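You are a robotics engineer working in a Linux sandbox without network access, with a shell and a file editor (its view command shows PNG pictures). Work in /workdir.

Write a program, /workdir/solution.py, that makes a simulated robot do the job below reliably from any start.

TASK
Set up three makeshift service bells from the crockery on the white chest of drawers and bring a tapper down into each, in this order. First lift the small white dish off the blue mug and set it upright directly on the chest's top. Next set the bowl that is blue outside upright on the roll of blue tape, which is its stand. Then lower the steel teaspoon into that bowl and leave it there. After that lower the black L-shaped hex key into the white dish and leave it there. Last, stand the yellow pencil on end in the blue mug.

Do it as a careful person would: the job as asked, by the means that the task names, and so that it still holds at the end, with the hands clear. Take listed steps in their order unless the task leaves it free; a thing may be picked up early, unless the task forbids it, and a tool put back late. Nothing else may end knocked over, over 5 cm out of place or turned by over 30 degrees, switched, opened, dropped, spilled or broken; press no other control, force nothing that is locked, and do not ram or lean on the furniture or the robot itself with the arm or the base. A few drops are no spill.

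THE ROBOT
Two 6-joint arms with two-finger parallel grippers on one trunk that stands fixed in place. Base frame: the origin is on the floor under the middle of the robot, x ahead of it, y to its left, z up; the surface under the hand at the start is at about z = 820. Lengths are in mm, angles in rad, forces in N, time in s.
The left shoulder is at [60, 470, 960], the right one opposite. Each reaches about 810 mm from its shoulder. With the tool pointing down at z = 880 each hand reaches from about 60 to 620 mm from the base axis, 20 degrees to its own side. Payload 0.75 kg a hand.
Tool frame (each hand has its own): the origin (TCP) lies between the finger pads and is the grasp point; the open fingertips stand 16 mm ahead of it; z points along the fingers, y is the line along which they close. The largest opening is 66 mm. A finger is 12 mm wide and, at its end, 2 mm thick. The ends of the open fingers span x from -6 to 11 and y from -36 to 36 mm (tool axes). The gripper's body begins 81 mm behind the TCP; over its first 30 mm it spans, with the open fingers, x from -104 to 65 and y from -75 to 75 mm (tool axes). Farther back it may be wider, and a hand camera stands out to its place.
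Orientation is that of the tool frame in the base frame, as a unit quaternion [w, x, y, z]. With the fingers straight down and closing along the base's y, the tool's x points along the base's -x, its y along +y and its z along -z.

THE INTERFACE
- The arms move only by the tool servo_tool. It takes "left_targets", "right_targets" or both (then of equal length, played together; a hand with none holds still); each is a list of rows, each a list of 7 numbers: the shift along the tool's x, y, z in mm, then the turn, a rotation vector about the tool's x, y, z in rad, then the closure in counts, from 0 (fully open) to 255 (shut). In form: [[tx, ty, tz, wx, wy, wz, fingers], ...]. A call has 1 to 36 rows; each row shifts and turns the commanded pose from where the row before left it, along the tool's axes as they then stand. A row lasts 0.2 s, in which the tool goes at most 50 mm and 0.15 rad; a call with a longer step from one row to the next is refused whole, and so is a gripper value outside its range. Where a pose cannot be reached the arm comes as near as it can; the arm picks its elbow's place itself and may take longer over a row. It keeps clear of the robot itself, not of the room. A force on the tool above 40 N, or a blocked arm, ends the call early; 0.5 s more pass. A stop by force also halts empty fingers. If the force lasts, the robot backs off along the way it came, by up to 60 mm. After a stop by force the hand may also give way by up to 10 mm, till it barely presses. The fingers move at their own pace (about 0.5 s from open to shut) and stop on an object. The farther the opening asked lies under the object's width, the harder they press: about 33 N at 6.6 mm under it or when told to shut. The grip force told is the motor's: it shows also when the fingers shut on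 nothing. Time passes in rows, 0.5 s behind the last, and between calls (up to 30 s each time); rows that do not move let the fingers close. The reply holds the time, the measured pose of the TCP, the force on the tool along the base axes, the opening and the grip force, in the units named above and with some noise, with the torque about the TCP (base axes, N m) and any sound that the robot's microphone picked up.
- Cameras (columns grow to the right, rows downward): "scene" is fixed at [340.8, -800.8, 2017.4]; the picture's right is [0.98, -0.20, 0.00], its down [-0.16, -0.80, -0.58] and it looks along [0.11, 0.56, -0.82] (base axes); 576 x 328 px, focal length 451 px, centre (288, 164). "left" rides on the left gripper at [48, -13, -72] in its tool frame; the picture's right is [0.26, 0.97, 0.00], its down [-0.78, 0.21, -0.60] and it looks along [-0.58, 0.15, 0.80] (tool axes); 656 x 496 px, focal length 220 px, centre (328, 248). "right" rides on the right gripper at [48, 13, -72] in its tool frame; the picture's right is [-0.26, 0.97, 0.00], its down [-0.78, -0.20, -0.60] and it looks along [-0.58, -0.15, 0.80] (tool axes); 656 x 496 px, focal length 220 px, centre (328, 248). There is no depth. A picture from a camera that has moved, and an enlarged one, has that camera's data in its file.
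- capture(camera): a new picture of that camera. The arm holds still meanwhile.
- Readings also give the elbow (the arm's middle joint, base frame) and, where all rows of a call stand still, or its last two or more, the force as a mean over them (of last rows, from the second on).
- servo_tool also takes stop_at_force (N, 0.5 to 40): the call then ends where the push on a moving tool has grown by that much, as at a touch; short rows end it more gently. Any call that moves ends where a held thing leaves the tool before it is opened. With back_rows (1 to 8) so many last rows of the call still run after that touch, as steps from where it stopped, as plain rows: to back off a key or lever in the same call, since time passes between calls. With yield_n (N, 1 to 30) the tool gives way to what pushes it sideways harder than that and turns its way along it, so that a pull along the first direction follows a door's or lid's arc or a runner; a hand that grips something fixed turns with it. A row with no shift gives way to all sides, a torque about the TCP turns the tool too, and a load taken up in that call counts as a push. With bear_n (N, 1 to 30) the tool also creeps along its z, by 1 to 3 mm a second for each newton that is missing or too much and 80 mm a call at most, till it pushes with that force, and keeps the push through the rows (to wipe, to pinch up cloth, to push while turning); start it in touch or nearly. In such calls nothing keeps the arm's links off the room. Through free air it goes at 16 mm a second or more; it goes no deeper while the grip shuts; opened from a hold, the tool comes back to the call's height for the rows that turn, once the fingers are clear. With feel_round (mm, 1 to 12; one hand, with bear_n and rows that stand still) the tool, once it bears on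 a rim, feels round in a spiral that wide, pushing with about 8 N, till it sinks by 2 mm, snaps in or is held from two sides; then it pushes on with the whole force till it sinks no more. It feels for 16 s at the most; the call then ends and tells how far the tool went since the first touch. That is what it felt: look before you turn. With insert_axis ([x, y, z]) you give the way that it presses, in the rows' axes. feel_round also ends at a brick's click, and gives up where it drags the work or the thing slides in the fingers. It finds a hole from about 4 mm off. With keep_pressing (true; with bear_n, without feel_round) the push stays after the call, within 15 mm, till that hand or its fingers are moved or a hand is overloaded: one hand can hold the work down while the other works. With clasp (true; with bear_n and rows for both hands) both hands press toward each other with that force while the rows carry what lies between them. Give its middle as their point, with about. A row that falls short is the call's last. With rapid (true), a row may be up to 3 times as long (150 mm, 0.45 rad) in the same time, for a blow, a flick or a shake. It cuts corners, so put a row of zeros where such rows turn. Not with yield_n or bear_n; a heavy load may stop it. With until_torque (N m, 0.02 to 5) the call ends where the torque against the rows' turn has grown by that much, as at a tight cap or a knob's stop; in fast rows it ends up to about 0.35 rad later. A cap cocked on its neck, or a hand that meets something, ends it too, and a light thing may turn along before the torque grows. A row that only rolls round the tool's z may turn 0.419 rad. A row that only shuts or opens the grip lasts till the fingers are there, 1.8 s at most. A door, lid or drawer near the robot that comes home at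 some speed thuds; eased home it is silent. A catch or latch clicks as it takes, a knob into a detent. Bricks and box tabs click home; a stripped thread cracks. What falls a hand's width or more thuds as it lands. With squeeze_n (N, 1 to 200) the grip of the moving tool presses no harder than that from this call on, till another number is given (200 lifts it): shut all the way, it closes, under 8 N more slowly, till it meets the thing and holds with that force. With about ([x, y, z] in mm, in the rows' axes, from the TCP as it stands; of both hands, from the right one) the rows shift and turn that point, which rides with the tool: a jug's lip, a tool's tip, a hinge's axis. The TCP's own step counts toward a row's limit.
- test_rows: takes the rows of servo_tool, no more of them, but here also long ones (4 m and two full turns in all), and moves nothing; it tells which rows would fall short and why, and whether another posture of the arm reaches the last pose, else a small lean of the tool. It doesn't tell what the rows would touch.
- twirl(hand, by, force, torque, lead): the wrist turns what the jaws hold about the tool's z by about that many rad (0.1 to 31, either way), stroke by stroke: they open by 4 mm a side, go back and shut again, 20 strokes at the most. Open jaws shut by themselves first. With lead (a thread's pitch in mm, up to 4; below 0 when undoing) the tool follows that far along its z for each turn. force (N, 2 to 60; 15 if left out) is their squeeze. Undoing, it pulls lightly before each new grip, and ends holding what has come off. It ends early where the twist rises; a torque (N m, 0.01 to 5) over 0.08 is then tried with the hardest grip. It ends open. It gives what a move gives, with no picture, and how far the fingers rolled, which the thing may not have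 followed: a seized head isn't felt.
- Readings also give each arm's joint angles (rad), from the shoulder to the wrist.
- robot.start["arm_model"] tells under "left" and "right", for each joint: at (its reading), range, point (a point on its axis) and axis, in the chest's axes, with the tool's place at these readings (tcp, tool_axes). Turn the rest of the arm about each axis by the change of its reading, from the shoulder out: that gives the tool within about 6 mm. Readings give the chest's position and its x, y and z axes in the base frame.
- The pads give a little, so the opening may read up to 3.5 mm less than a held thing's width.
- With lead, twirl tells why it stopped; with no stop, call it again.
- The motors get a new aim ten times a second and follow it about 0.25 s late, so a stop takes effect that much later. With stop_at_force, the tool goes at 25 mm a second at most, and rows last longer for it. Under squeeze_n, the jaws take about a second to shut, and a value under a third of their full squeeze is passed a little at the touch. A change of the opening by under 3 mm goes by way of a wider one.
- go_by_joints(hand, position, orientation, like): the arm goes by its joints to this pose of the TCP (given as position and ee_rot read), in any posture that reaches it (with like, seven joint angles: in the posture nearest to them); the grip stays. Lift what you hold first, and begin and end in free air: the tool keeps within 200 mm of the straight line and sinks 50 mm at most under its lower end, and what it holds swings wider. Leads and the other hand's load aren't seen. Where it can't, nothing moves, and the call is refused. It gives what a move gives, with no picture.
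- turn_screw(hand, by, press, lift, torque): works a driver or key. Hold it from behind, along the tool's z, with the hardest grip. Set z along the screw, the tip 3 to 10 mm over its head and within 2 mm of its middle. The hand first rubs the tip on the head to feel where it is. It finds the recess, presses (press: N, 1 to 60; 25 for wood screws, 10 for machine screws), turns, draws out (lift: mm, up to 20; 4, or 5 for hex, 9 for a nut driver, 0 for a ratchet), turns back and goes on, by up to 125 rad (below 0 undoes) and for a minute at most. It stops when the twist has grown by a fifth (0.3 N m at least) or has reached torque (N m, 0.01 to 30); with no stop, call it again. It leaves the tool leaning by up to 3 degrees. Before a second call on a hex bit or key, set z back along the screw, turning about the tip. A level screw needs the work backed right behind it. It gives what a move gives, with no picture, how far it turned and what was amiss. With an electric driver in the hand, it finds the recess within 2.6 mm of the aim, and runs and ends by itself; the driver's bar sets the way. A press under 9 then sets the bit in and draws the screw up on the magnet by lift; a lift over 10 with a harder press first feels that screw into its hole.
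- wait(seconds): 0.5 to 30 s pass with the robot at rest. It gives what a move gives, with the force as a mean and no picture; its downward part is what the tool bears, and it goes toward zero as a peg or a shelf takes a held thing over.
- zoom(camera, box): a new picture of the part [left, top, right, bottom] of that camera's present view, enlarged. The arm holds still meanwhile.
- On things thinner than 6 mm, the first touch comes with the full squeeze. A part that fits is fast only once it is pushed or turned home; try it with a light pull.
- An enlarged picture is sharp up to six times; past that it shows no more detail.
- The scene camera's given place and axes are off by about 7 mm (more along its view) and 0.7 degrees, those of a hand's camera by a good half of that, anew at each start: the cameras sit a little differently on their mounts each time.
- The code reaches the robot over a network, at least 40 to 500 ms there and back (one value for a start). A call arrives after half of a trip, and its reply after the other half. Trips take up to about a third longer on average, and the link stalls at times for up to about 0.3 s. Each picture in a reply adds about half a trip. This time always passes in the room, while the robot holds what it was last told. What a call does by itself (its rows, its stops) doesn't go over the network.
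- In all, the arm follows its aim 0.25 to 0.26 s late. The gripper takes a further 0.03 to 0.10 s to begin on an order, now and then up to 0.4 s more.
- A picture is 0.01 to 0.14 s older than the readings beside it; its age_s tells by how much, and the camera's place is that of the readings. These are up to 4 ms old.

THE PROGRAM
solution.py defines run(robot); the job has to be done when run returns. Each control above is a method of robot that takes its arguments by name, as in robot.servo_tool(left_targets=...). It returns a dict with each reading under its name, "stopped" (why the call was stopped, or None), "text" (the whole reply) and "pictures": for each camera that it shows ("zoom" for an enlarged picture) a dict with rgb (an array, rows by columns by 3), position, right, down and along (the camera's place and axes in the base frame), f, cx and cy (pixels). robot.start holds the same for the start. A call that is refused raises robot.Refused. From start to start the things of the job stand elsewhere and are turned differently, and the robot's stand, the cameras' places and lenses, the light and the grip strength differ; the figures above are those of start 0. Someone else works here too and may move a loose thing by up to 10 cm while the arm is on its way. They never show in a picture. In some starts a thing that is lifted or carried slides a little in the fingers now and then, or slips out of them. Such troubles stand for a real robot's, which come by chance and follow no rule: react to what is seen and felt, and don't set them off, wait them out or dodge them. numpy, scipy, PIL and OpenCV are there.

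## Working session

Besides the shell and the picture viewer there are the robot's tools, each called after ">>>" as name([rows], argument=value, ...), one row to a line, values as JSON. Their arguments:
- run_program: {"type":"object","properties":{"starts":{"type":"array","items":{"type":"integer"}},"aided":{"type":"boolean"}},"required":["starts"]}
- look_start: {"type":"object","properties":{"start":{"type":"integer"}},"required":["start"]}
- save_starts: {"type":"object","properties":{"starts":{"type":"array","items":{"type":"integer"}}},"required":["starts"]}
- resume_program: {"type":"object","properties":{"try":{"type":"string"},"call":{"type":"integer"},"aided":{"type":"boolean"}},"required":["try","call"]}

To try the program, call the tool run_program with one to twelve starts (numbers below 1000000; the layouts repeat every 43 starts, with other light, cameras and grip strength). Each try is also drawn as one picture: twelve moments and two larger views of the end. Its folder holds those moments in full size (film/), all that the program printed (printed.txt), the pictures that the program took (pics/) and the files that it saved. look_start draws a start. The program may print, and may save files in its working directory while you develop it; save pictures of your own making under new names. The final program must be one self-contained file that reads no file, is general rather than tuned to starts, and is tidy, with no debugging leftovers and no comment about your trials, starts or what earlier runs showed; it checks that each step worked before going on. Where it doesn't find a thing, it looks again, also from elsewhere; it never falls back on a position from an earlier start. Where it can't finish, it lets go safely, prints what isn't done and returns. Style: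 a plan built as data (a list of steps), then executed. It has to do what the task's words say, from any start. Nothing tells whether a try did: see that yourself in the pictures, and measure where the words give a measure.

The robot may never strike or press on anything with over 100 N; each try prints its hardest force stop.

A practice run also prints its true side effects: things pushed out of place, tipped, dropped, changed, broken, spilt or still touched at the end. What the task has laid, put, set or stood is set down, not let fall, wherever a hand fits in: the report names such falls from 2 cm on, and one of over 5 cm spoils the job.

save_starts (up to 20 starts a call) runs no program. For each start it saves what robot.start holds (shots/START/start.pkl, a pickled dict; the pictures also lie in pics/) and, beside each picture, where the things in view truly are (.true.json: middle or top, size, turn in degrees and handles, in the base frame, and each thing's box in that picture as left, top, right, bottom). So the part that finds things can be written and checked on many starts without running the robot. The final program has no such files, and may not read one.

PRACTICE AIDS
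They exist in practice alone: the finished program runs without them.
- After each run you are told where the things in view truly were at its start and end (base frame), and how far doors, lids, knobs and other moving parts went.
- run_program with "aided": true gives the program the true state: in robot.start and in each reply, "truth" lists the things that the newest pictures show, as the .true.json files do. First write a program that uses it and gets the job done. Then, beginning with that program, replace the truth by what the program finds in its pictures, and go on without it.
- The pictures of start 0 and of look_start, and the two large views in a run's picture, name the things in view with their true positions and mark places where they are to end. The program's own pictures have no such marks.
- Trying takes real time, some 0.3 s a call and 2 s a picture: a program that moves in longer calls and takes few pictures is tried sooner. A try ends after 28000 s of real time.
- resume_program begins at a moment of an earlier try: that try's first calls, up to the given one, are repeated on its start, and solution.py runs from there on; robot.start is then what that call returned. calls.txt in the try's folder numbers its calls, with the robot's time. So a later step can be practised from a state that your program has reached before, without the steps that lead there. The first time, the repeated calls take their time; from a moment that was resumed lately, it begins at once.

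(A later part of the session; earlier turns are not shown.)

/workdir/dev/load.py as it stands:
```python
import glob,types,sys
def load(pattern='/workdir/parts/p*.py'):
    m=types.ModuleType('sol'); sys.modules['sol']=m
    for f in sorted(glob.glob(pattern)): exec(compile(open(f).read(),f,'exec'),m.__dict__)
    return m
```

>>> run_program(starts=[9,16], aided=true)

```text
start 9: the program ran to its end; ended at 753 s after 472 calls; force stops 25, the hardest at 40 N; side effects: none; picture: runs/012_start9/film.png
truly, at the start (base frame, mm): small dish middle [470.0, -154.0, 926.0], turned 90.0 degrees; white chest top top [511.0, 150.0, 820.0], turned -90.0 degrees; cereal bowl middle [631.0, -59.0, 854.0], turned 147.0 degrees; masking tape middle [582.0, 196.0, 832.0], turned 96.0 degrees; teaspoon middle [301.0, 140.0, 827.0], turned 89.0 degrees; hex key middle [454.0, 144.0, 822.0], turned -73.0 degrees; pencil middle [384.0, -132.0, 824.0], turned 81.0 degrees; mug middle [470.0, -136.0, 867.0], turned 90.0 degrees; lid middle [470.0, 436.0, 1030.0], turned -110.0 degrees; water bottle middle [470.0, 436.0, 926.0], turned -110.0 degrees
truly, at the end (base frame, mm): small dish middle [618.0, -66.0, 831.0], turned 144.0 degrees; white chest top top [511.0, 150.0, 820.0], turned -90.0 degrees; cereal bowl middle [618.0, -59.0, 868.0], turned -48.0 degrees; masking tape middle [582.0, 196.0, 832.0], turned 96.0 degrees; teaspoon middle [307.0, 107.0, 827.0], turned 99.0 degrees; hex key middle [513.0, 137.0, 822.0], turned -72.0 degrees; pencil middle [384.0, -132.0, 824.0], turned 81.0 degrees; mug middle [470.0, -135.0, 867.0], turned 90.0 degrees
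truly, parts that move: top white chest drawer slides from 0 (shut) to 343 (open) mm: 0 at the start, 0 to 0 on the way, 0 at the end; second white chest drawer slides from 0 (shut) to 343 (open) mm: 0 at the start, 0 to 0 on the way, 0 at the end
The three bells are set up, each with its tapper.

start 16: the program ran to its end; ended at 710 s after 473 calls; force stops 25, the hardest at 40 N; side effects: none; picture: runs/012_start16/film.png
truly, at the start (base frame, mm): small dish middle [470.0, -181.0, 926.0], turned 90.0 degrees; white chest top top [511.0, 150.0, 820.0], turned -90.0 degrees; cereal bowl middle [631.0, -65.0, 854.0], turned -40.0 degrees; masking tape middle [558.0, 137.0, 832.0], turned 72.0 degrees; teaspoon middle [340.0, 8.0, 827.0], turned -150.0 degrees; hex key middle [399.0, 156.0, 822.0], turned -95.0 degrees; pencil middle [333.0, -125.0, 824.0], turned 41.0 degrees; mug middle [470.0, -163.0, 867.0], turned 90.0 degrees; lid middle [470.0, 409.0, 1030.0], turned -110.0 degrees; water bottle middle [470.0, 409.0, 926.0], turned -110.0 degrees
truly, at the end (base frame, mm): small dish middle [625.0, -217.0, 831.0], turned 135.0 degrees; white chest top top [511.0, 150.0, 820.0], turned -90.0 degrees; cereal bowl middle [636.0, -58.0, 854.0], turned 129.0 degrees; masking tape middle [558.0, 137.0, 832.0], turned 72.0 degrees; teaspoon middle [340.0, 8.0, 827.0], turned -150.0 degrees; hex key middle [399.0, 156.0, 822.0], turned -95.0 degrees; pencil middle [333.0, -125.0, 824.0], turned 41.0 degrees; mug middle [470.0, -163.0, 867.0], turned 90.0 degrees; lid middle [470.0, 409.0, 1030.0], turned -110.0 degrees
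truly, parts that move: top white chest drawer slides from 0 (shut) to 343 (open) mm: 0 at the start, 0 to 0 on the way, 0 at the end; second white chest drawer slides from 0 (shut) to 343 (open) mm: 0 at the start, 0 to 0 on the way, 0 at the end
The three bells are set up, each with its tapper.
```

```bash
cd /workdir; grep -hE " R t|R -|STOP|Error" runs/012_*/notes.txt | sed 's/stopped in row//; s/: the force on the tool passed its limit at 40 N (the rea.*ro//; s/  */ /g' | cut -c1-190
```

```text
 59 STOP 4 (right hand): the force on the tool passed its limit at 40 N (the reading 575.1080169521525 
 60 STOP 6 (right hand): the force on the tool passed its limit at 40 N (the reading 574.2065168831837 
 61 STOP 11 (right hand): the force on the tool passed its limit at 40 N (the readin 574.5142100577748 
 61 R t-45 d23 f3 k0.3 D575: the right arm is held up 
 64 STOP 2 (right hand): the force on the tool passed its limit at 40 N (the reading 576.408506135062 
 65 STOP 10 (right hand): the force on the tool passed its limit at 40 N (the readin 577.243307278939 
 66 STOP 19 (right hand): the force on the tool passed its limit at 40 N (the readin 576.732296091108 
 112 R t-55 d21 f2 k0.3 D557: | gap 10.0 t6 seen [-5 -5 2 4 -5 -3] | gap 10.0 t6 seen [-5 -5 2 4 -5 -2] the bowl can't be set down as it is held 
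 142 R -55 18 infeasible 
 166 R t-60 d20 f2 k0.3 D563: | gap 4.3 t6 seen [ -8 1 9 -1 -10 0] | gap 4.3 t6 seen [ -8 1 9 -1 -10 0] the bowl can't be set down as it is held 
 221 STOP 2 (left hand): the force on the tool passed its limit at 40 N (the readings 578.679767852454 
 222 STOP 10 (left hand): the force on the tool passed its limit at 40 N (the reading 577.4113621175686 
 225 STOP 2 (left hand): the force on the tool passed its limit at 40 N (the readings 579.4391958162188 
 226 STOP 9 (left hand): the force on the tool passed its limit at 40 N (the readings 578.855270650703 
 227 STOP 17 (left hand): the force on the tool passed its limit at 40 N (the reading 578.5546361934234 
 227 R t-60 d17 f2 k0.5 D557: | gap 4.4 t6 seen [ 7 10 5 -4 0 6] | gap 4.4 t6 seen [ 6 11 6 -5 1 6] the left arm is held up 
 229 STOP 2 (left hand): the force on the tool passed its limit at 40 N (the readings 578.452111545513 
 233 STOP 2 (left hand): the force on the tool passed its limit at 40 N (the readings 578.7905692270425 
 234 STOP 9 (left hand): the force on the tool passed its limit at 40 N (the readings 578.1983103169009 
 237 STOP 2 (left hand): the force on the tool passed its limit at 40 N (the readings 578.4807219418605 
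 238 STOP 10 (left hand): the force on the tool passed its limit at 40 N (the reading 577.1167155582033 
 239 STOP 17 (left hand): the force on the tool passed its limit at 40 N (the reading 576.7746384514857 
 240 STOP 5 (left hand): the force on the tool passed its limit at 40 N (the readings 576.6378051221404 
 241 STOP 6 (left hand): the force on the tool passed its limit at 40 N (the readings 576.8524431160338 
 242 STOP 11 (left hand): the force on the tool passed its limit at 40 N (the reading 576.453604346933 
 243 STOP 6 (left hand): the force on the tool passed its limit at 40 N (the readings 576.5841937158533 
 293 R t-60 d20 f2 k0.6 D573: | gap 12.0 t4 seen [-6 -8 3 4 -5 -5] | gap 12.0 t5 seen [-6 -8 3 4 -5 -5] the bowl can't be set down as it is held 
 371 R t-67 d16 f2 k0.4 D582: | gap 4.8 t10 seen [0 0 0 0 0 0] | gap 4.8 t9 seen [0 0 0 0 0 0] 
 397 STOP 5 (right hand): the force on the tool passed its limit at 40 N (the reading 561.2422642956458 
 398 STOP 10 (right hand): the force on the tool passed its limit at 40 N (the readin 561.5176875076818 
 399 STOP 15 (right hand): the force on the tool passed its limit at 40 N (the readin 562.7398677171429 
 399 R t-60 d24 f0 k0.3 D557: the right arm is held up 
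 439 STOP 5 (right hand): the force on the tool passed its limit at 40 N (the reading 550.8680474471271 
 466 R t-55 d22 f6 k0.3 D545: | gap 9.6 t7 seen [ 4 3 -6 -3 3 2] | gap 9.6 t6 seen [ 5 2 -6 -3 3 2] 
 61 STOP 4 (right hand): the force on the tool passed its limit at 40 N (the reading 578.3420725251616 
 89 R t-45 d23 f3 k0.3 D577: | gap 11.9 t2 seen [-5 -3 -4 2 -3 0] | gap 11.9 t4 seen [-4 -2 -3 2 -3 1] 
 117 STOP 3 (right hand): the force on the tool passed its limit at 40 N (the reading 564.405297334515 
 139 R t-55 d21 f2 k0.3 D563: | gap 9.5 t3 seen [0 0 0 0 0 0] | gap 9.5 t3 seen [0 0 0 0 0 0] 
 158 STOP 4 (right hand): the force on the tool passed its limit at 40 N (the reading 582.5516142677858 
 162 STOP 3 (right hand): the force on the tool passed its limit at 40 N (the reading 582.8552484813937 
 187 R t-55 d18 f2 k0.5 D583: | gap 8.6 t3 seen [0 0 0 0 0 0] | gap 8.6 t3 seen [0 0 0 0 0 0] 
 235 R t-60 d20 f2 k0.3 D548: | gap 3.4 t3 seen [10 -5 7 2 0 -3] | gap 3.4 t6 seen [10 -5 7 2 0 -3] 
 278 R t-60 d17 f2 k0.5 D564: | gap 5.4 t5 seen [0 0 0 0 0 0] | gap 5.4 t6 seen [0 0 0 0 0 0] 
 299 STOP 5 (left hand): the force on the tool passed its limit at 40 N (the readings 587.7012348619965 
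 301 STOP 3 (left hand): the force on the tool passed its limit at 40 N (the readings 588.8817335549884 
 302 STOP 9 (left hand): the force on the tool passed its limit at 40 N (the readings 587.8552033594808 
 303 STOP 15 (left hand): the force on the tool passed its limit at 40 N (the reading 587.3586475382342 
 303 R t-60 d20 f2 k0.6 D589: the left arm is held up 
 305 STOP 3 (left hand): the force on the tool passed its limit at 40 N (the readings 588.908918155675 
 306 STOP 8 (left hand): the force on the tool passed its limit at 40 N (the readings 588.6165051766178 
 307 STOP 15 (left hand): the force on the tool passed its limit at 40 N (the reading 587.595194083005 
 308 STOP 4 (left hand): the force on the tool passed its limit at 40 N (the readings 587.3978771681238 
 309 STOP 9 (left hand): the force on the tool passed its limit at 40 N (the readings 586.9628714667189 
 310 STOP 11 (left hand): the force on the tool passed its limit at 40 N (the reading 586.8779084971122 
 311 STOP 5 (left hand): the force on the tool passed its limit at 40 N (the readings 587.3220101443208 
 312 STOP 7 (left hand): the force on the tool passed its limit at 40 N (the readings 587.3554792080661 
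 313 STOP 10 (left hand): the force on the tool passed its limit at 40 N (the reading 587.8348757743963 
 314 STOP 5 (left hand): the force on the tool passed its limit at 40 N (the readings 586.5785420480394 
 315 STOP 7 (left hand): the force on the tool passed its limit at 40 N (the readings 587.3344162843892 
 316 STOP 10 (left hand): the force on the tool passed its limit at 40 N (the reading 587.6323882487442 
 317 STOP 4 (left hand): the force on the tool passed its limit at 40 N (the readings 585.8207955437981 
 369 STOP 4 (right hand): the force on the tool passed its limit at 40 N (the reading 567.9113926448598 
 371 STOP 4 (right hand): the held thing left the tool; the commanded pose is now the 570.1437761103224 
 371 R t-67 d16 f2 k0.4 D570: the bowl has slipped from the fingers 
 393 STOP 5 (right hand): the force on the tool passed its limit at 40 N (the reading 570.1456464683741 
 394 STOP 7 (right hand): the force on the tool passed its limit at 40 N (the reading 570.1076935879468 
 395 STOP 11 (right hand): the force on the tool passed its limit at 40 N (the readin 569.8500639931899 
 395 R t-60 d24 f0 k0.3 D570: the right arm is held up 
 467 R t-55 d22 f6 k0.3 D567: | gap 5.1 t18 seen [ 0 -7 5 3 -3 -4] | gap 4.3 t18 seen [ 1 -6 4 2 -2 -3] 
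```

```bash
cd /workdir && ls && wc -l parts/*.py dev/*.py && cat dev/stub.py && cat dev/harness.py && nproc && free -g
```

```text
dev
out
parts
pics
runs
shots
solution.py
start0
   109 parts/p1_geometry.py
   278 parts/p2_shapes.py
   257 parts/p3_vision.py
   261 parts/p4_arm.py
    76 parts/p5_map.py
   210 parts/p6_plan.py
   167 parts/p85_survey.py
    25 parts/p8_steps.py
   237 parts/p9_job.py
    84 dev/cal.py
     4 dev/ed.py
    65 dev/exp.py
    22 dev/exp_bowl.py
    39 dev/harness.py
    30 dev/kin.py
     5 dev/load.py
    33 dev/looks.py
     9 dev/mos.py
    32 dev/rp.py
     5 dev/stub.py
    18 dev/tplan.py
     6 dev/tr.py
    39 dev/tsurvey.py
    36 dev/tsv.py
  2047 total
import os, sys
os.environ['OMP_NUM_THREADS']='1'; os.environ['OPENBLAS_NUM_THREADS']='1'
sys.path.insert(0,'/workdir/dev')
import harness
def run(robot): harness.main(robot)
"""Development wrapper: logs calls and notes; truth (if aided) goes to the notes only."""
import pickle, time, traceback, os, numpy as np
from load import load
np.set_printoptions(precision=1,suppress=True,linewidth=200)
N={'dish':'small dish','bowl':'cereal bowl','tape':'masking tape','spoon':'teaspoon','hex key':'hex key','pencil':'pencil','mug':'mug','bottle':'water bottle'}
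class Proxy:
    def __init__(s,robot):
        s.r=robot; s.start=robot.start; s.Refused=robot.Refused; s.n=0; s.truth={}; s.f=open('calls.pkl','wb'); s.store('start',{},robot.start)
    def store(s,name,kw,r):
        for t in r.get('truth',[]): s.truth[t['name']]=t
        r=dict(r); r.pop('truth',None) if False else 0; r['pictures']={c:{k:v for k,v in p.items() if k!='rgb'} for c,p in r.get('pictures',{}).items()}
        pickle.dump((s.n,name,kw,r),s.f); s.f.flush()
    def __getattr__(s,name):
        def call(**kw):
            r=getattr(s.r,name)(**kw); s.n+=1; s.store(name,kw,r); return r
        return call
def tpose(S,T,s):
    t=T[N[s.name]]; P=S.shift(*t['centre'][:2],t['foot_top_z'][0])@S.turn('z',t['yaw']*S.DEG)
    return P@S.shift(-18.5,0,0) if s is S.MUG else P@S.shift(0,-15.5,0) if s is S.KEY else P
def brief(T,names=None):
    return ' | '.join('%s %s y%.0f t%.0f'%(n[-4:],np.array(t['centre']).astype(int),t['yaw'],t['tilt']) for n,t in T.items() if 'tilt' in t and n not in('lid','water bottle') and (names is None or n in names))
def noter(S,p,log):
    cur=[None]
    def note(*a):
        if a[0]=='MOVE': cur[0]=N[a[1]]
        if a[0]=='map': a=['map']+['%s%s %.2f'%(s.name[:4],'?'*(s in a[2]),x.quality) for s,x in a[1].items()]
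        if a[0]=='find':
            x=a[2]; a=['find',a[1],'%.2f/%.2f/%.2f'%(x.support,x.share,x.colour),S.difference(x.pose,a[3])*[1,1,1,57,57,57]]
        if a[0]=='TRUTH':
            print('%4d'%p.n,'MAP',' | '.join('%s %s t%.0f'%(s.name[:4],P[:3,3].astype(int),S.lean(P)/S.DEG) for s,P in a[1].things.items()),file=log); a=['TRUTH',brief(p.truth)]
        t=p.truth.get(cur[0]); extra=' @ %s z%s y%.0f t%.0f'%(np.array(t['centre'][:2]).astype(int),np.array(t['foot_top_z']).astype(int),t['yaw'],t['tilt']) if t and a[0] in('shut','load','release','SETBACK','find') else ''
        print('%4d'%p.n,*a,extra,file=log,flush=True)
    return note
def main(robot,patch=None):
    S=load(); p=Proxy(robot); t0=time.process_time(); S.note=note=noter(S,p,open('notes.txt','w'))
    if patch: patch(S,p,note)
    try: S.run(p)
    except Exception: traceback.print_exc(); note(traceback.format_exc())
    note('END cpu %.0f'%(time.process_time()-t0))
2
               total        used        free      shared  buff/cache   available
Mem:               3           0           3           0           0           3
Swap:              0           0           0
```

```bash
cd /workdir && cat parts/p1_geometry.py parts/p2_shapes.py
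```

```text
"""Sets up three service bells: dish, bowl and mug, each with its tapper.

The scene camera maps the chest's top. Each step of PLAN is then planned on that map, steered by the
camera of the working hand, and checked in a new survey before the next one begins.
Lengths are in mm and angles in rad; poses are 4 x 4 matrices in the base frame.
"""
from collections import Counter
from contextlib import suppress
from dataclasses import dataclass, replace
from itertools import islice, product

import cv2
import numpy as np
from scipy.spatial.transform import Rotation

# ---------------------------------------------------------------- geometry

UP = np.array([0.0, 0.0, 1.0])
DEG = np.pi / 180


def unit(v):
    v = np.asarray(v, float)
    return v / np.maximum(np.linalg.norm(v, axis=-1, keepdims=True), 1e-9)


def shift(x, y=None, z=None):
    """The pose that shifts by a vector, or by three numbers (arrays of them give arrays of poses)."""
    v = np.asarray(x, float) if y is None else np.stack(np.broadcast_arrays(x, y, z), -1)
    pose = np.tile(np.eye(4), v.shape[:-1] + (1, 1))
    pose[..., :3, 3] = v
    return pose


def turn(axis, angle):
    """The pose that turns about the axis 'x', 'y' or 'z'."""
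    i, j = {"x": (1, 2), "y": (2, 0), "z": (0, 1)}[axis]
    pose = np.tile(np.eye(4), np.shape(angle) + (1, 1))
    pose[..., i, i] = pose[..., j, j] = np.cos(angle)
    pose[..., j, i] = np.sin(angle)
    pose[..., i, j] = -np.sin(angle)
    return pose


def inverse(pose):
    return np.linalg.inv(pose)


def place(pose, points):
    """Points given in the frame of a pose (or of several), in the frame that the pose is given in."""
    return np.asarray(points, float) @ np.swapaxes(pose[..., :3, :3], -1, -2) + pose[..., None, :3, 3]


def nudged(pose, change):
    """The pose shifted by change[:3] and turned about its own origin by the rotation vector change[3:]."""
    new = pose.copy()
    new[:3, 3] += change[:3]
    new[:3, :3] = Rotation.from_rotvec(change[3:]).as_matrix() @ pose[:3, :3]
    return new


def difference(new, old):
    """The change for which nudged(old, change) is new."""
    return np.r_[new[:3, 3] - old[:3, 3], Rotation.from_matrix(new[:3, :3] @ old[:3, :3].T).as_rotvec()]


def lever(arm):
    """Converts a small change about a pivot into the change about the point at `arm` from it."""
    matrix = np.eye(6)
    matrix[:3, 3:] = np.cross(arm, np.eye(3))
    return matrix


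def spread(*sigmas):
    return np.diag(np.square(sigmas))


def apart(a, b):
    """The level distance between two poses."""
    return np.linalg.norm(a[..., :2, 3] - b[..., :2, 3], axis=-1)


def lean(pose):
    return np.arccos(np.clip(pose[..., 2, 2], -1, 1))


def to_polyline(points, corners):
    """The distances of points from a line through the corners."""
    least = np.inf
    for a, b in zip(corners[:-1], corners[1:]):
        off = points - a
        off = off - np.clip(off @ (b - a) / ((b - a) @ (b - a)), 0, 1)[..., None] * (b - a)
        least = np.minimum(least, np.einsum("...i,...i", off, off))
    return np.sqrt(least)


def along_polyline(corners, step):
    """Points about a step apart on a line through the corners, whose further columns are blended too."""
    corners = np.asarray(corners, float)
    run = np.r_[0, np.cumsum(np.linalg.norm(np.diff(corners[:, :3], axis=0), axis=1))]
    at = np.linspace(0, run[-1], int(np.ceil(run[-1] / step)) + 1)
    return np.column_stack([np.interp(at, run, column) for column in corners.T])


def around(radius, height, count):
    angle = np.arange(count) * 2 * np.pi / count
    return np.column_stack([radius * np.cos(angle), radius * np.sin(angle), np.full(count, float(height))])


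# ---------------------------------------------------------------- the things
#
# A thing's frame has its origin on the surface that it rests on, under its middle, with z up.
# Its outline, seen from an eye, is a table with a row for each point of it: the point, the outward
# normal of the plane of sight, the channel that shows the edge and the sign of its step outward
# (0 for either). Its probes are points that must show a certain colour. Of a thing that is handled,
# `opening` is the gap with which the fingers come, `thickness` the range of the gap in a sound grip,
# and `reach` how far the wrist may be from the shoulder while it is held.

TOP = 820.0                             # height of the chest's top
HALF_TOP = np.array([225.0, 450.0])     # half its depth and width
LIGHT, BLUE = 0, 1


def edge_rows(points, normals, channel, sign):
    return np.column_stack([points, normals, np.full((len(points), 2), (channel, sign))])


def curve_edge(eye, points, tangents, outward, channel, sign):
    normals = unit(np.cross(tangents, eye - points))
    return edge_rows(points, normals * np.sign((normals * outward).sum(1))[:, None], channel, sign)


def line_edge(eye, a, b, outward, channel, sign, count):
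    points = a + (b - a) * np.linspace(0.06, 0.94, count)[:, None]
    return curve_edge(eye, points, b - a, outward, channel, sign)


def ring_edge(eye, radius, height, channel, sign, count, side=0):
    """A level circle, or only its near (side 1) or far (side -1) part."""
    points = around(radius, height, count)
    outward = unit(points * [1, 1, 0])
    normals = unit(np.cross(np.cross(UP, outward), eye - points)) * np.sign(eye[2] - height)
    return edge_rows(points, normals, channel, sign)[side * ((eye - points) * outward).sum(1) >= 0]


def flank_edge(eye, profile, channel, sign, count):
    """Both flanks of a body of revolution whose profile is given as (radius, height), from below."""
    radii, heights = np.transpose(profile)
    height = np.linspace(heights[0], heights[-1], count + 2)[1:-1]
    radius = np.interp(height, heights, radii)
    slope = (np.interp(height + 3, heights, radii) - np.interp(height - 3, heights, radii)) / 6
    cosine = (radius + slope * (eye[2] - height)) / max(np.hypot(*eye[:2]), 1.0)
    rows = []
    for way in (1, -1):
        angle = np.arctan2(eye[1], eye[0]) + way * np.arccos(np.clip(cosine, -1, 1))
        points = np.column_stack([radius * np.cos(angle), radius * np.sin(angle), height])
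        normals = unit(np.column_stack([np.cos(angle), np.sin(angle), -slope]))
        rows.append(edge_rows(points, normals, channel, sign)[abs(cosine) < 0.95])
    return np.vstack(rows)


def rod_edge(eye, a, b, channel, sign, count):
    """Both sides of a round rod between two ends, each given as (x, y, z, radius)."""
    a, b = np.array(a, float), np.array(b, float)
    axis = a + (b - a) * np.linspace(0.04, 0.96, count)[:, None]
    normals = unit(np.cross((b - a)[:3], eye - axis[:, :3]))
    return np.vstack([edge_rows(axis[:, :3] + way * axis[:, 3:] * normals, way * normals, channel, sign)
                      for way in (1, -1)])


def end_edge(eye, end, outward, channel, sign):
    """The end of a rod; it counts four times, as nothing else tells the place along the rod."""
    points = np.tile(np.array(end, float), (4, 1))
    return curve_edge(eye, points, np.cross(outward, eye - points), outward, channel, sign)


def near_side(eye, radius, height):
    points = around(radius, height, 24)
    return points[unit(points * [1, 1, 0]) @ unit(eye * [1, 1, 0]) > 0.45]


class Round:
    """A body of revolution: its section is a line of (radius, height) with a half thickness.

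    Its grips pinch the wall: the fingertips' radius and height, and the tool's outward and sideways lean in degrees.
    """
    lies, least_share = shift(0, 0, [0]), 0.5

    def __init__(self):
        self.section = np.array(self.section, float)
        self.radius, self.height = self.section.max(0) + self.half
        rings = along_polyline(np.column_stack([self.section, np.zeros(len(self.section))]), 14)[:, :2]
        points = np.vstack([around(r, z, max(1, int(r / 2.2))) for r, z in rings])
        self.balls = np.column_stack([points, np.full(len(points), self.half)])
        self.hull = np.vstack([around(r + self.half, z + way * self.half, 24) for r, z in self.section for way in (-1, 1)])

    def distance(self, points):
        flat = np.stack([np.hypot(points[..., 0], points[..., 1]), points[..., 2]], -1)
        return to_polyline(flat, self.section) - self.half


class Slim:
    """A long thing: its spine is a line of (x, y, z, radius). It is gripped at its holds, with any of the tilts."""
    lies, least_share = turn("z", np.arange(120) * 3 * DEG), 0.6
    tilts, opening, thickness, reach = (-45, -30, -15, 0, 15, 30, 45), 30, (3, 11), 592

    def __init__(self):
        self.spine = np.array(self.spine, float)
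        self.balls = along_polyline(self.spine, 7)
        self.radius = np.hypot(*self.spine[:, :2].T).max() + 3
        self.height = self.spine[:, 2].max() + 3
        self.hull = np.vstack([self.balls[:, :3] + way * self.balls[:, 3:] for way in np.vstack([np.eye(3), -np.eye(3)])])

    def distance(self, points):
        return np.min([to_polyline(points, pair[:, :3]) - pair[:, 3].mean()
                       for pair in np.stack([self.spine[:-1], self.spine[1:]], 1)], 0)


class Dish(Round):
    name = "dish"
    section, half = [(0, 2), (36, 2), (43, 7), (46, 13), (48, 21)], 2.0
    grips = [(45.2, 10.4, 14, tilt) for tilt in (-45, -30, -15, 0, 15, 30, 45)]
    opening, thickness, reach = 30, (1, 9), 592

    def outline(self, eye):
        return np.vstack([ring_edge(eye, 49.5, 22, LIGHT, -1, 72, side=1), ring_edge(eye, 49.5, 22, LIGHT, 0, 72, side=-1)])

    def probes(self, eye):
        return [("pale", np.vstack([around(40, 22, 10), around(20, 22, 5)]))]


class Bowl(Round):
    name = "bowl"
    section, half = [(0, 7), (30, 7), (31, 2), (31, 7), (45, 14), (57, 24), (65, 36), (70, 50), (73, 66)], 2.0
    grips = [(66.4, 40, 18, 0), (66.8, 41, 17, -15), (67.5, 43, 16, -30), (68, 44, 15, -38), (68.2, 45, 15, -45)]
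    opening, thickness, reach = 36, (6.5, 16), 570

    def outline(self, eye):
        return ring_edge(eye, 73.3, 67.5, LIGHT, -1, 90)

    def probes(self, eye):
        return [("pale", np.vstack([around(64, 67, 12), around(30, 67, 6)]))]


class Tape(Round):
    name = "tape"
    section, half = [(42, 4), (51, 4), (51, 21), (42, 21), (42, 4)], 4.0
    least_share = 0.25

    def outline(self, eye):
        return np.vstack([ring_edge(eye, 55, 25, BLUE, -1, 48, side=-1), ring_edge(eye, 41, 25, BLUE, 1, 40),
                          ring_edge(eye, 55, 0.3, BLUE, -1, 48, side=1),
                          flank_edge(eye, [(55, 0), (55, 25)], BLUE, -1, 3)])

    def probes(self, eye):
        return [("blue", np.vstack([around(48, 25, 16), near_side(eye, 55, 10)])), ("not blue", around(28, 25, 8)),
                ("not blue", near_side(eye, 66, 0))]


class Mug(Round):
    name = "mug"
    section, half = [(0, 3), (36.5, 3), (36.5, 92.5)], 2.5
    handle = np.array([(40, 0, 80), (58, 0, 81), (70, 0, 68), (71, 0, 48), (60, 0, 32), (40, 0, 26)], float)

    def __init__(self):
        super().__init__()
        self.radius = 78

    def distance(self, points):
        return np.minimum(super().distance(points), to_polyline(points, self.handle) - 8)

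    def outline(self, eye):
        return np.vstack([ring_edge(eye, 37, 1.5, BLUE, -1, 40, side=1), ring_edge(eye, 37.5, 94, BLUE, 1, 40),
                          flank_edge(eye, [(37.5, 3), (39.3, 92)], BLUE, -1, 12)])

    def probes(self, eye):
        return [("blue", np.vstack([near_side(eye, 37.5, height) for height in (12, 30, 50)]))]


class Bottle(Round):
    name = "bottle"
    section, half = [(0, 16), (16, 16), (16, 140), (0, 200)], 16.0
    least_share = 1.0

    def outline(self, eye):
        return np.vstack([ring_edge(eye, 15.5, 216, BLUE, 1, 24, side=-1),
                          ring_edge(eye, 15.5, 203, BLUE, 1, 24, side=1)])

    def probes(self, eye):
        return [("yellow", around(9, 215, 8)), ("not yellow", around(32, 212, 12))]


class Spoon(Slim):
    name = "spoon"
    spine = [(-66, 0, 2.5, 3), (-48, 0, 3, 3), (0, 0, 10, 2.5), (24, 0, 11, 2.5), (40, 0, 8, 8), (60, 0, 8, 8)]
    holds = (-40, -30, -18, -6)

    def outline(self, eye):
        angle = np.linspace(-2.7, 2.7, 24)
        head = np.column_stack([49.5 + 22 * np.cos(angle), 14.2 * np.sin(angle), np.full(24, 9.0)])
        tangents = np.column_stack([-22 * np.sin(angle), 14.2 * np.cos(angle), np.zeros(24)])
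        return np.vstack([curve_edge(eye, head, tangents, head - [48, 0, 9], LIGHT, 0),
                          rod_edge(eye, (-66, 0, 2, 4.4), (-45, 0, 3, 4.4), LIGHT, 0, 4),
                          rod_edge(eye, (-42, 0, 3.3, 4.2), (18, 0, 12, 2.4), LIGHT, 0, 11),
                          end_edge(eye, (-70, 0, 2), -np.eye(3)[0], LIGHT, 0)])

    def probes(self, eye):
        axis = along_polyline(self.spine[:4, :3], 9)
        beside = np.vstack([axis[:-1] + [0, 17, 0], axis[:-1] - [0, 17, 0], around(30, 6, 8)[[0, 1, 2, 6, 7]] * [1.3, 1, 1] + [49, 0, 0], [(-82, 0, 0)]])
        head = np.vstack([around(5, 8, 5), around(10.5, 9, 12)]) * [1.6, 1, 1] + [49, 0, 0]
        return [("steel", head), ("steel", axis), ("not steel", beside)]


class Key(Slim):
    """The short leg is at the +x end and points along +y; with the other face up, the frame's z points down."""
    name = "hex key"
    spine = [(-45, 0, 2.5, 2.7), (38, 0, 2.5, 2.7), (45, 7, 2.5, 2.7), (45, 31, 2.5, 2.7)]
    lies = np.vstack([Slim.lies, Slim.lies @ shift(0, 0, 5) @ turn("x", np.pi)])
    holds, opening = (-20, -8, 6), 26

    def outline(self, eye):
        return np.vstack([rod_edge(eye, (-47, 0, 2.5, 2.7), (37, 0, 2.5, 2.7), LIGHT, 1, 16),
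                          rod_edge(eye, (45, 8, 2.5, 2.7), (45, 33, 2.5, 2.7), LIGHT, 1, 7),
                          end_edge(eye, (-47.5, 0, 2.5), -np.eye(3)[0], LIGHT, 1),
                          end_edge(eye, (45, 33.5, 2.5), np.eye(3)[1], LIGHT, 1)])

    def probes(self, eye):
        long_leg, short_leg = along_polyline(self.spine[:2, :3], 7), along_polyline(self.spine[2:, :3], 5)
        beside = np.vstack([long_leg[:-1] + [0, 10, 0], long_leg - [0, 10, 0], short_leg + [10, 0, 0]])
        return [("black", long_leg), ("black", short_leg), ("not black", beside)]


class Pencil(Slim):
    """The point is at the +x end."""
    name = "pencil"
    spine = [(-83, 0, 3.7, 3.8), (74, 0, 3.7, 3.8), (87, 0, 3.7, 1)]
    holds, tilts = (-40, -28, 28, 40), (-45, -35, -25, -12, 0, 12, 25, 35, 45)

    def outline(self, eye):
        return np.vstack([rod_edge(eye, (-63, 0, 3.7, 3.7), (74, 0, 3.7, 3.7), BLUE, 1, 24),
                          rod_edge(eye, (76, 0, 3.7, 3.3), (85, 0, 3.7, 1.7), BLUE, 1, 2),
                          end_edge(eye, (-63.5, 0, 3.7), -np.eye(3)[0], BLUE, 1),
                          end_edge(eye, (-86.5, 0, 3.7), -np.eye(3)[0], BLUE, 1),
                          end_edge(eye, (86.5, 0, 3.7), np.eye(3)[0], BLUE, 1)])

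    def probes(self, eye):
        axis = along_polyline([(-59, 0, 3.7), (75, 0, 3.7)], 8)
        return [("yellow", axis), ("not yellow", np.vstack([axis[::2] + [0, 12, 0], axis[::2] - [0, 12, 0]])),
                ("pink", along_polyline([(-84, 0, 3.7), (-80, 0, 3.7)], 2)), ("yellow", axis[[0, 0, -1, -1]])]


class Chest:
    """The slab of the chest's top; the frame's origin is the middle of its upper face."""
    name = "chest"

    def outline(self, eye):
        corners = np.array([(-1, -1, 0), (1, -1, 0), (1, 1, 0), (-1, 1, 0)]) * [*HALF_TOP, 0]
        rows = []
        for a, b in zip(corners, np.roll(corners, -1, 0)):
            count, facing = int(np.linalg.norm(b - a) / 18), unit(eye - a) @ unit(a + b) > 0.1
            rows.append(line_edge(eye, a, b, a + b, LIGHT, 0, count))
            if facing:
                rows.append(line_edge(eye, a - 20 * UP, b - 20 * UP, -UP, LIGHT, -1, count // 2))
        return np.vstack(rows)

    def probes(self, eye):
        inside = np.array([(x, y, 0) for x in (-0.9, 0, 0.9) for y in np.linspace(-0.95, 0.95, 9)])
        return [("pale", inside * [*HALF_TOP, 0])]


class Edges:
    """Outlines given in the base frame, taken together as one shape at a pose that has no turn."""

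    def __init__(self, rows, pose):
        self.rows = rows - np.r_[pose[:3, 3], np.zeros(5)]

    def outline(self, eye):
        return self.rows.copy()

    def probes(self, eye):
        return []


DISH, BOWL, TAPE, MUG, BOTTLE = Dish(), Bowl(), Tape(), Mug(), Bottle()
SPOON, KEY, PENCIL, CHEST = Spoon(), Key(), Pencil(), Chest()
```

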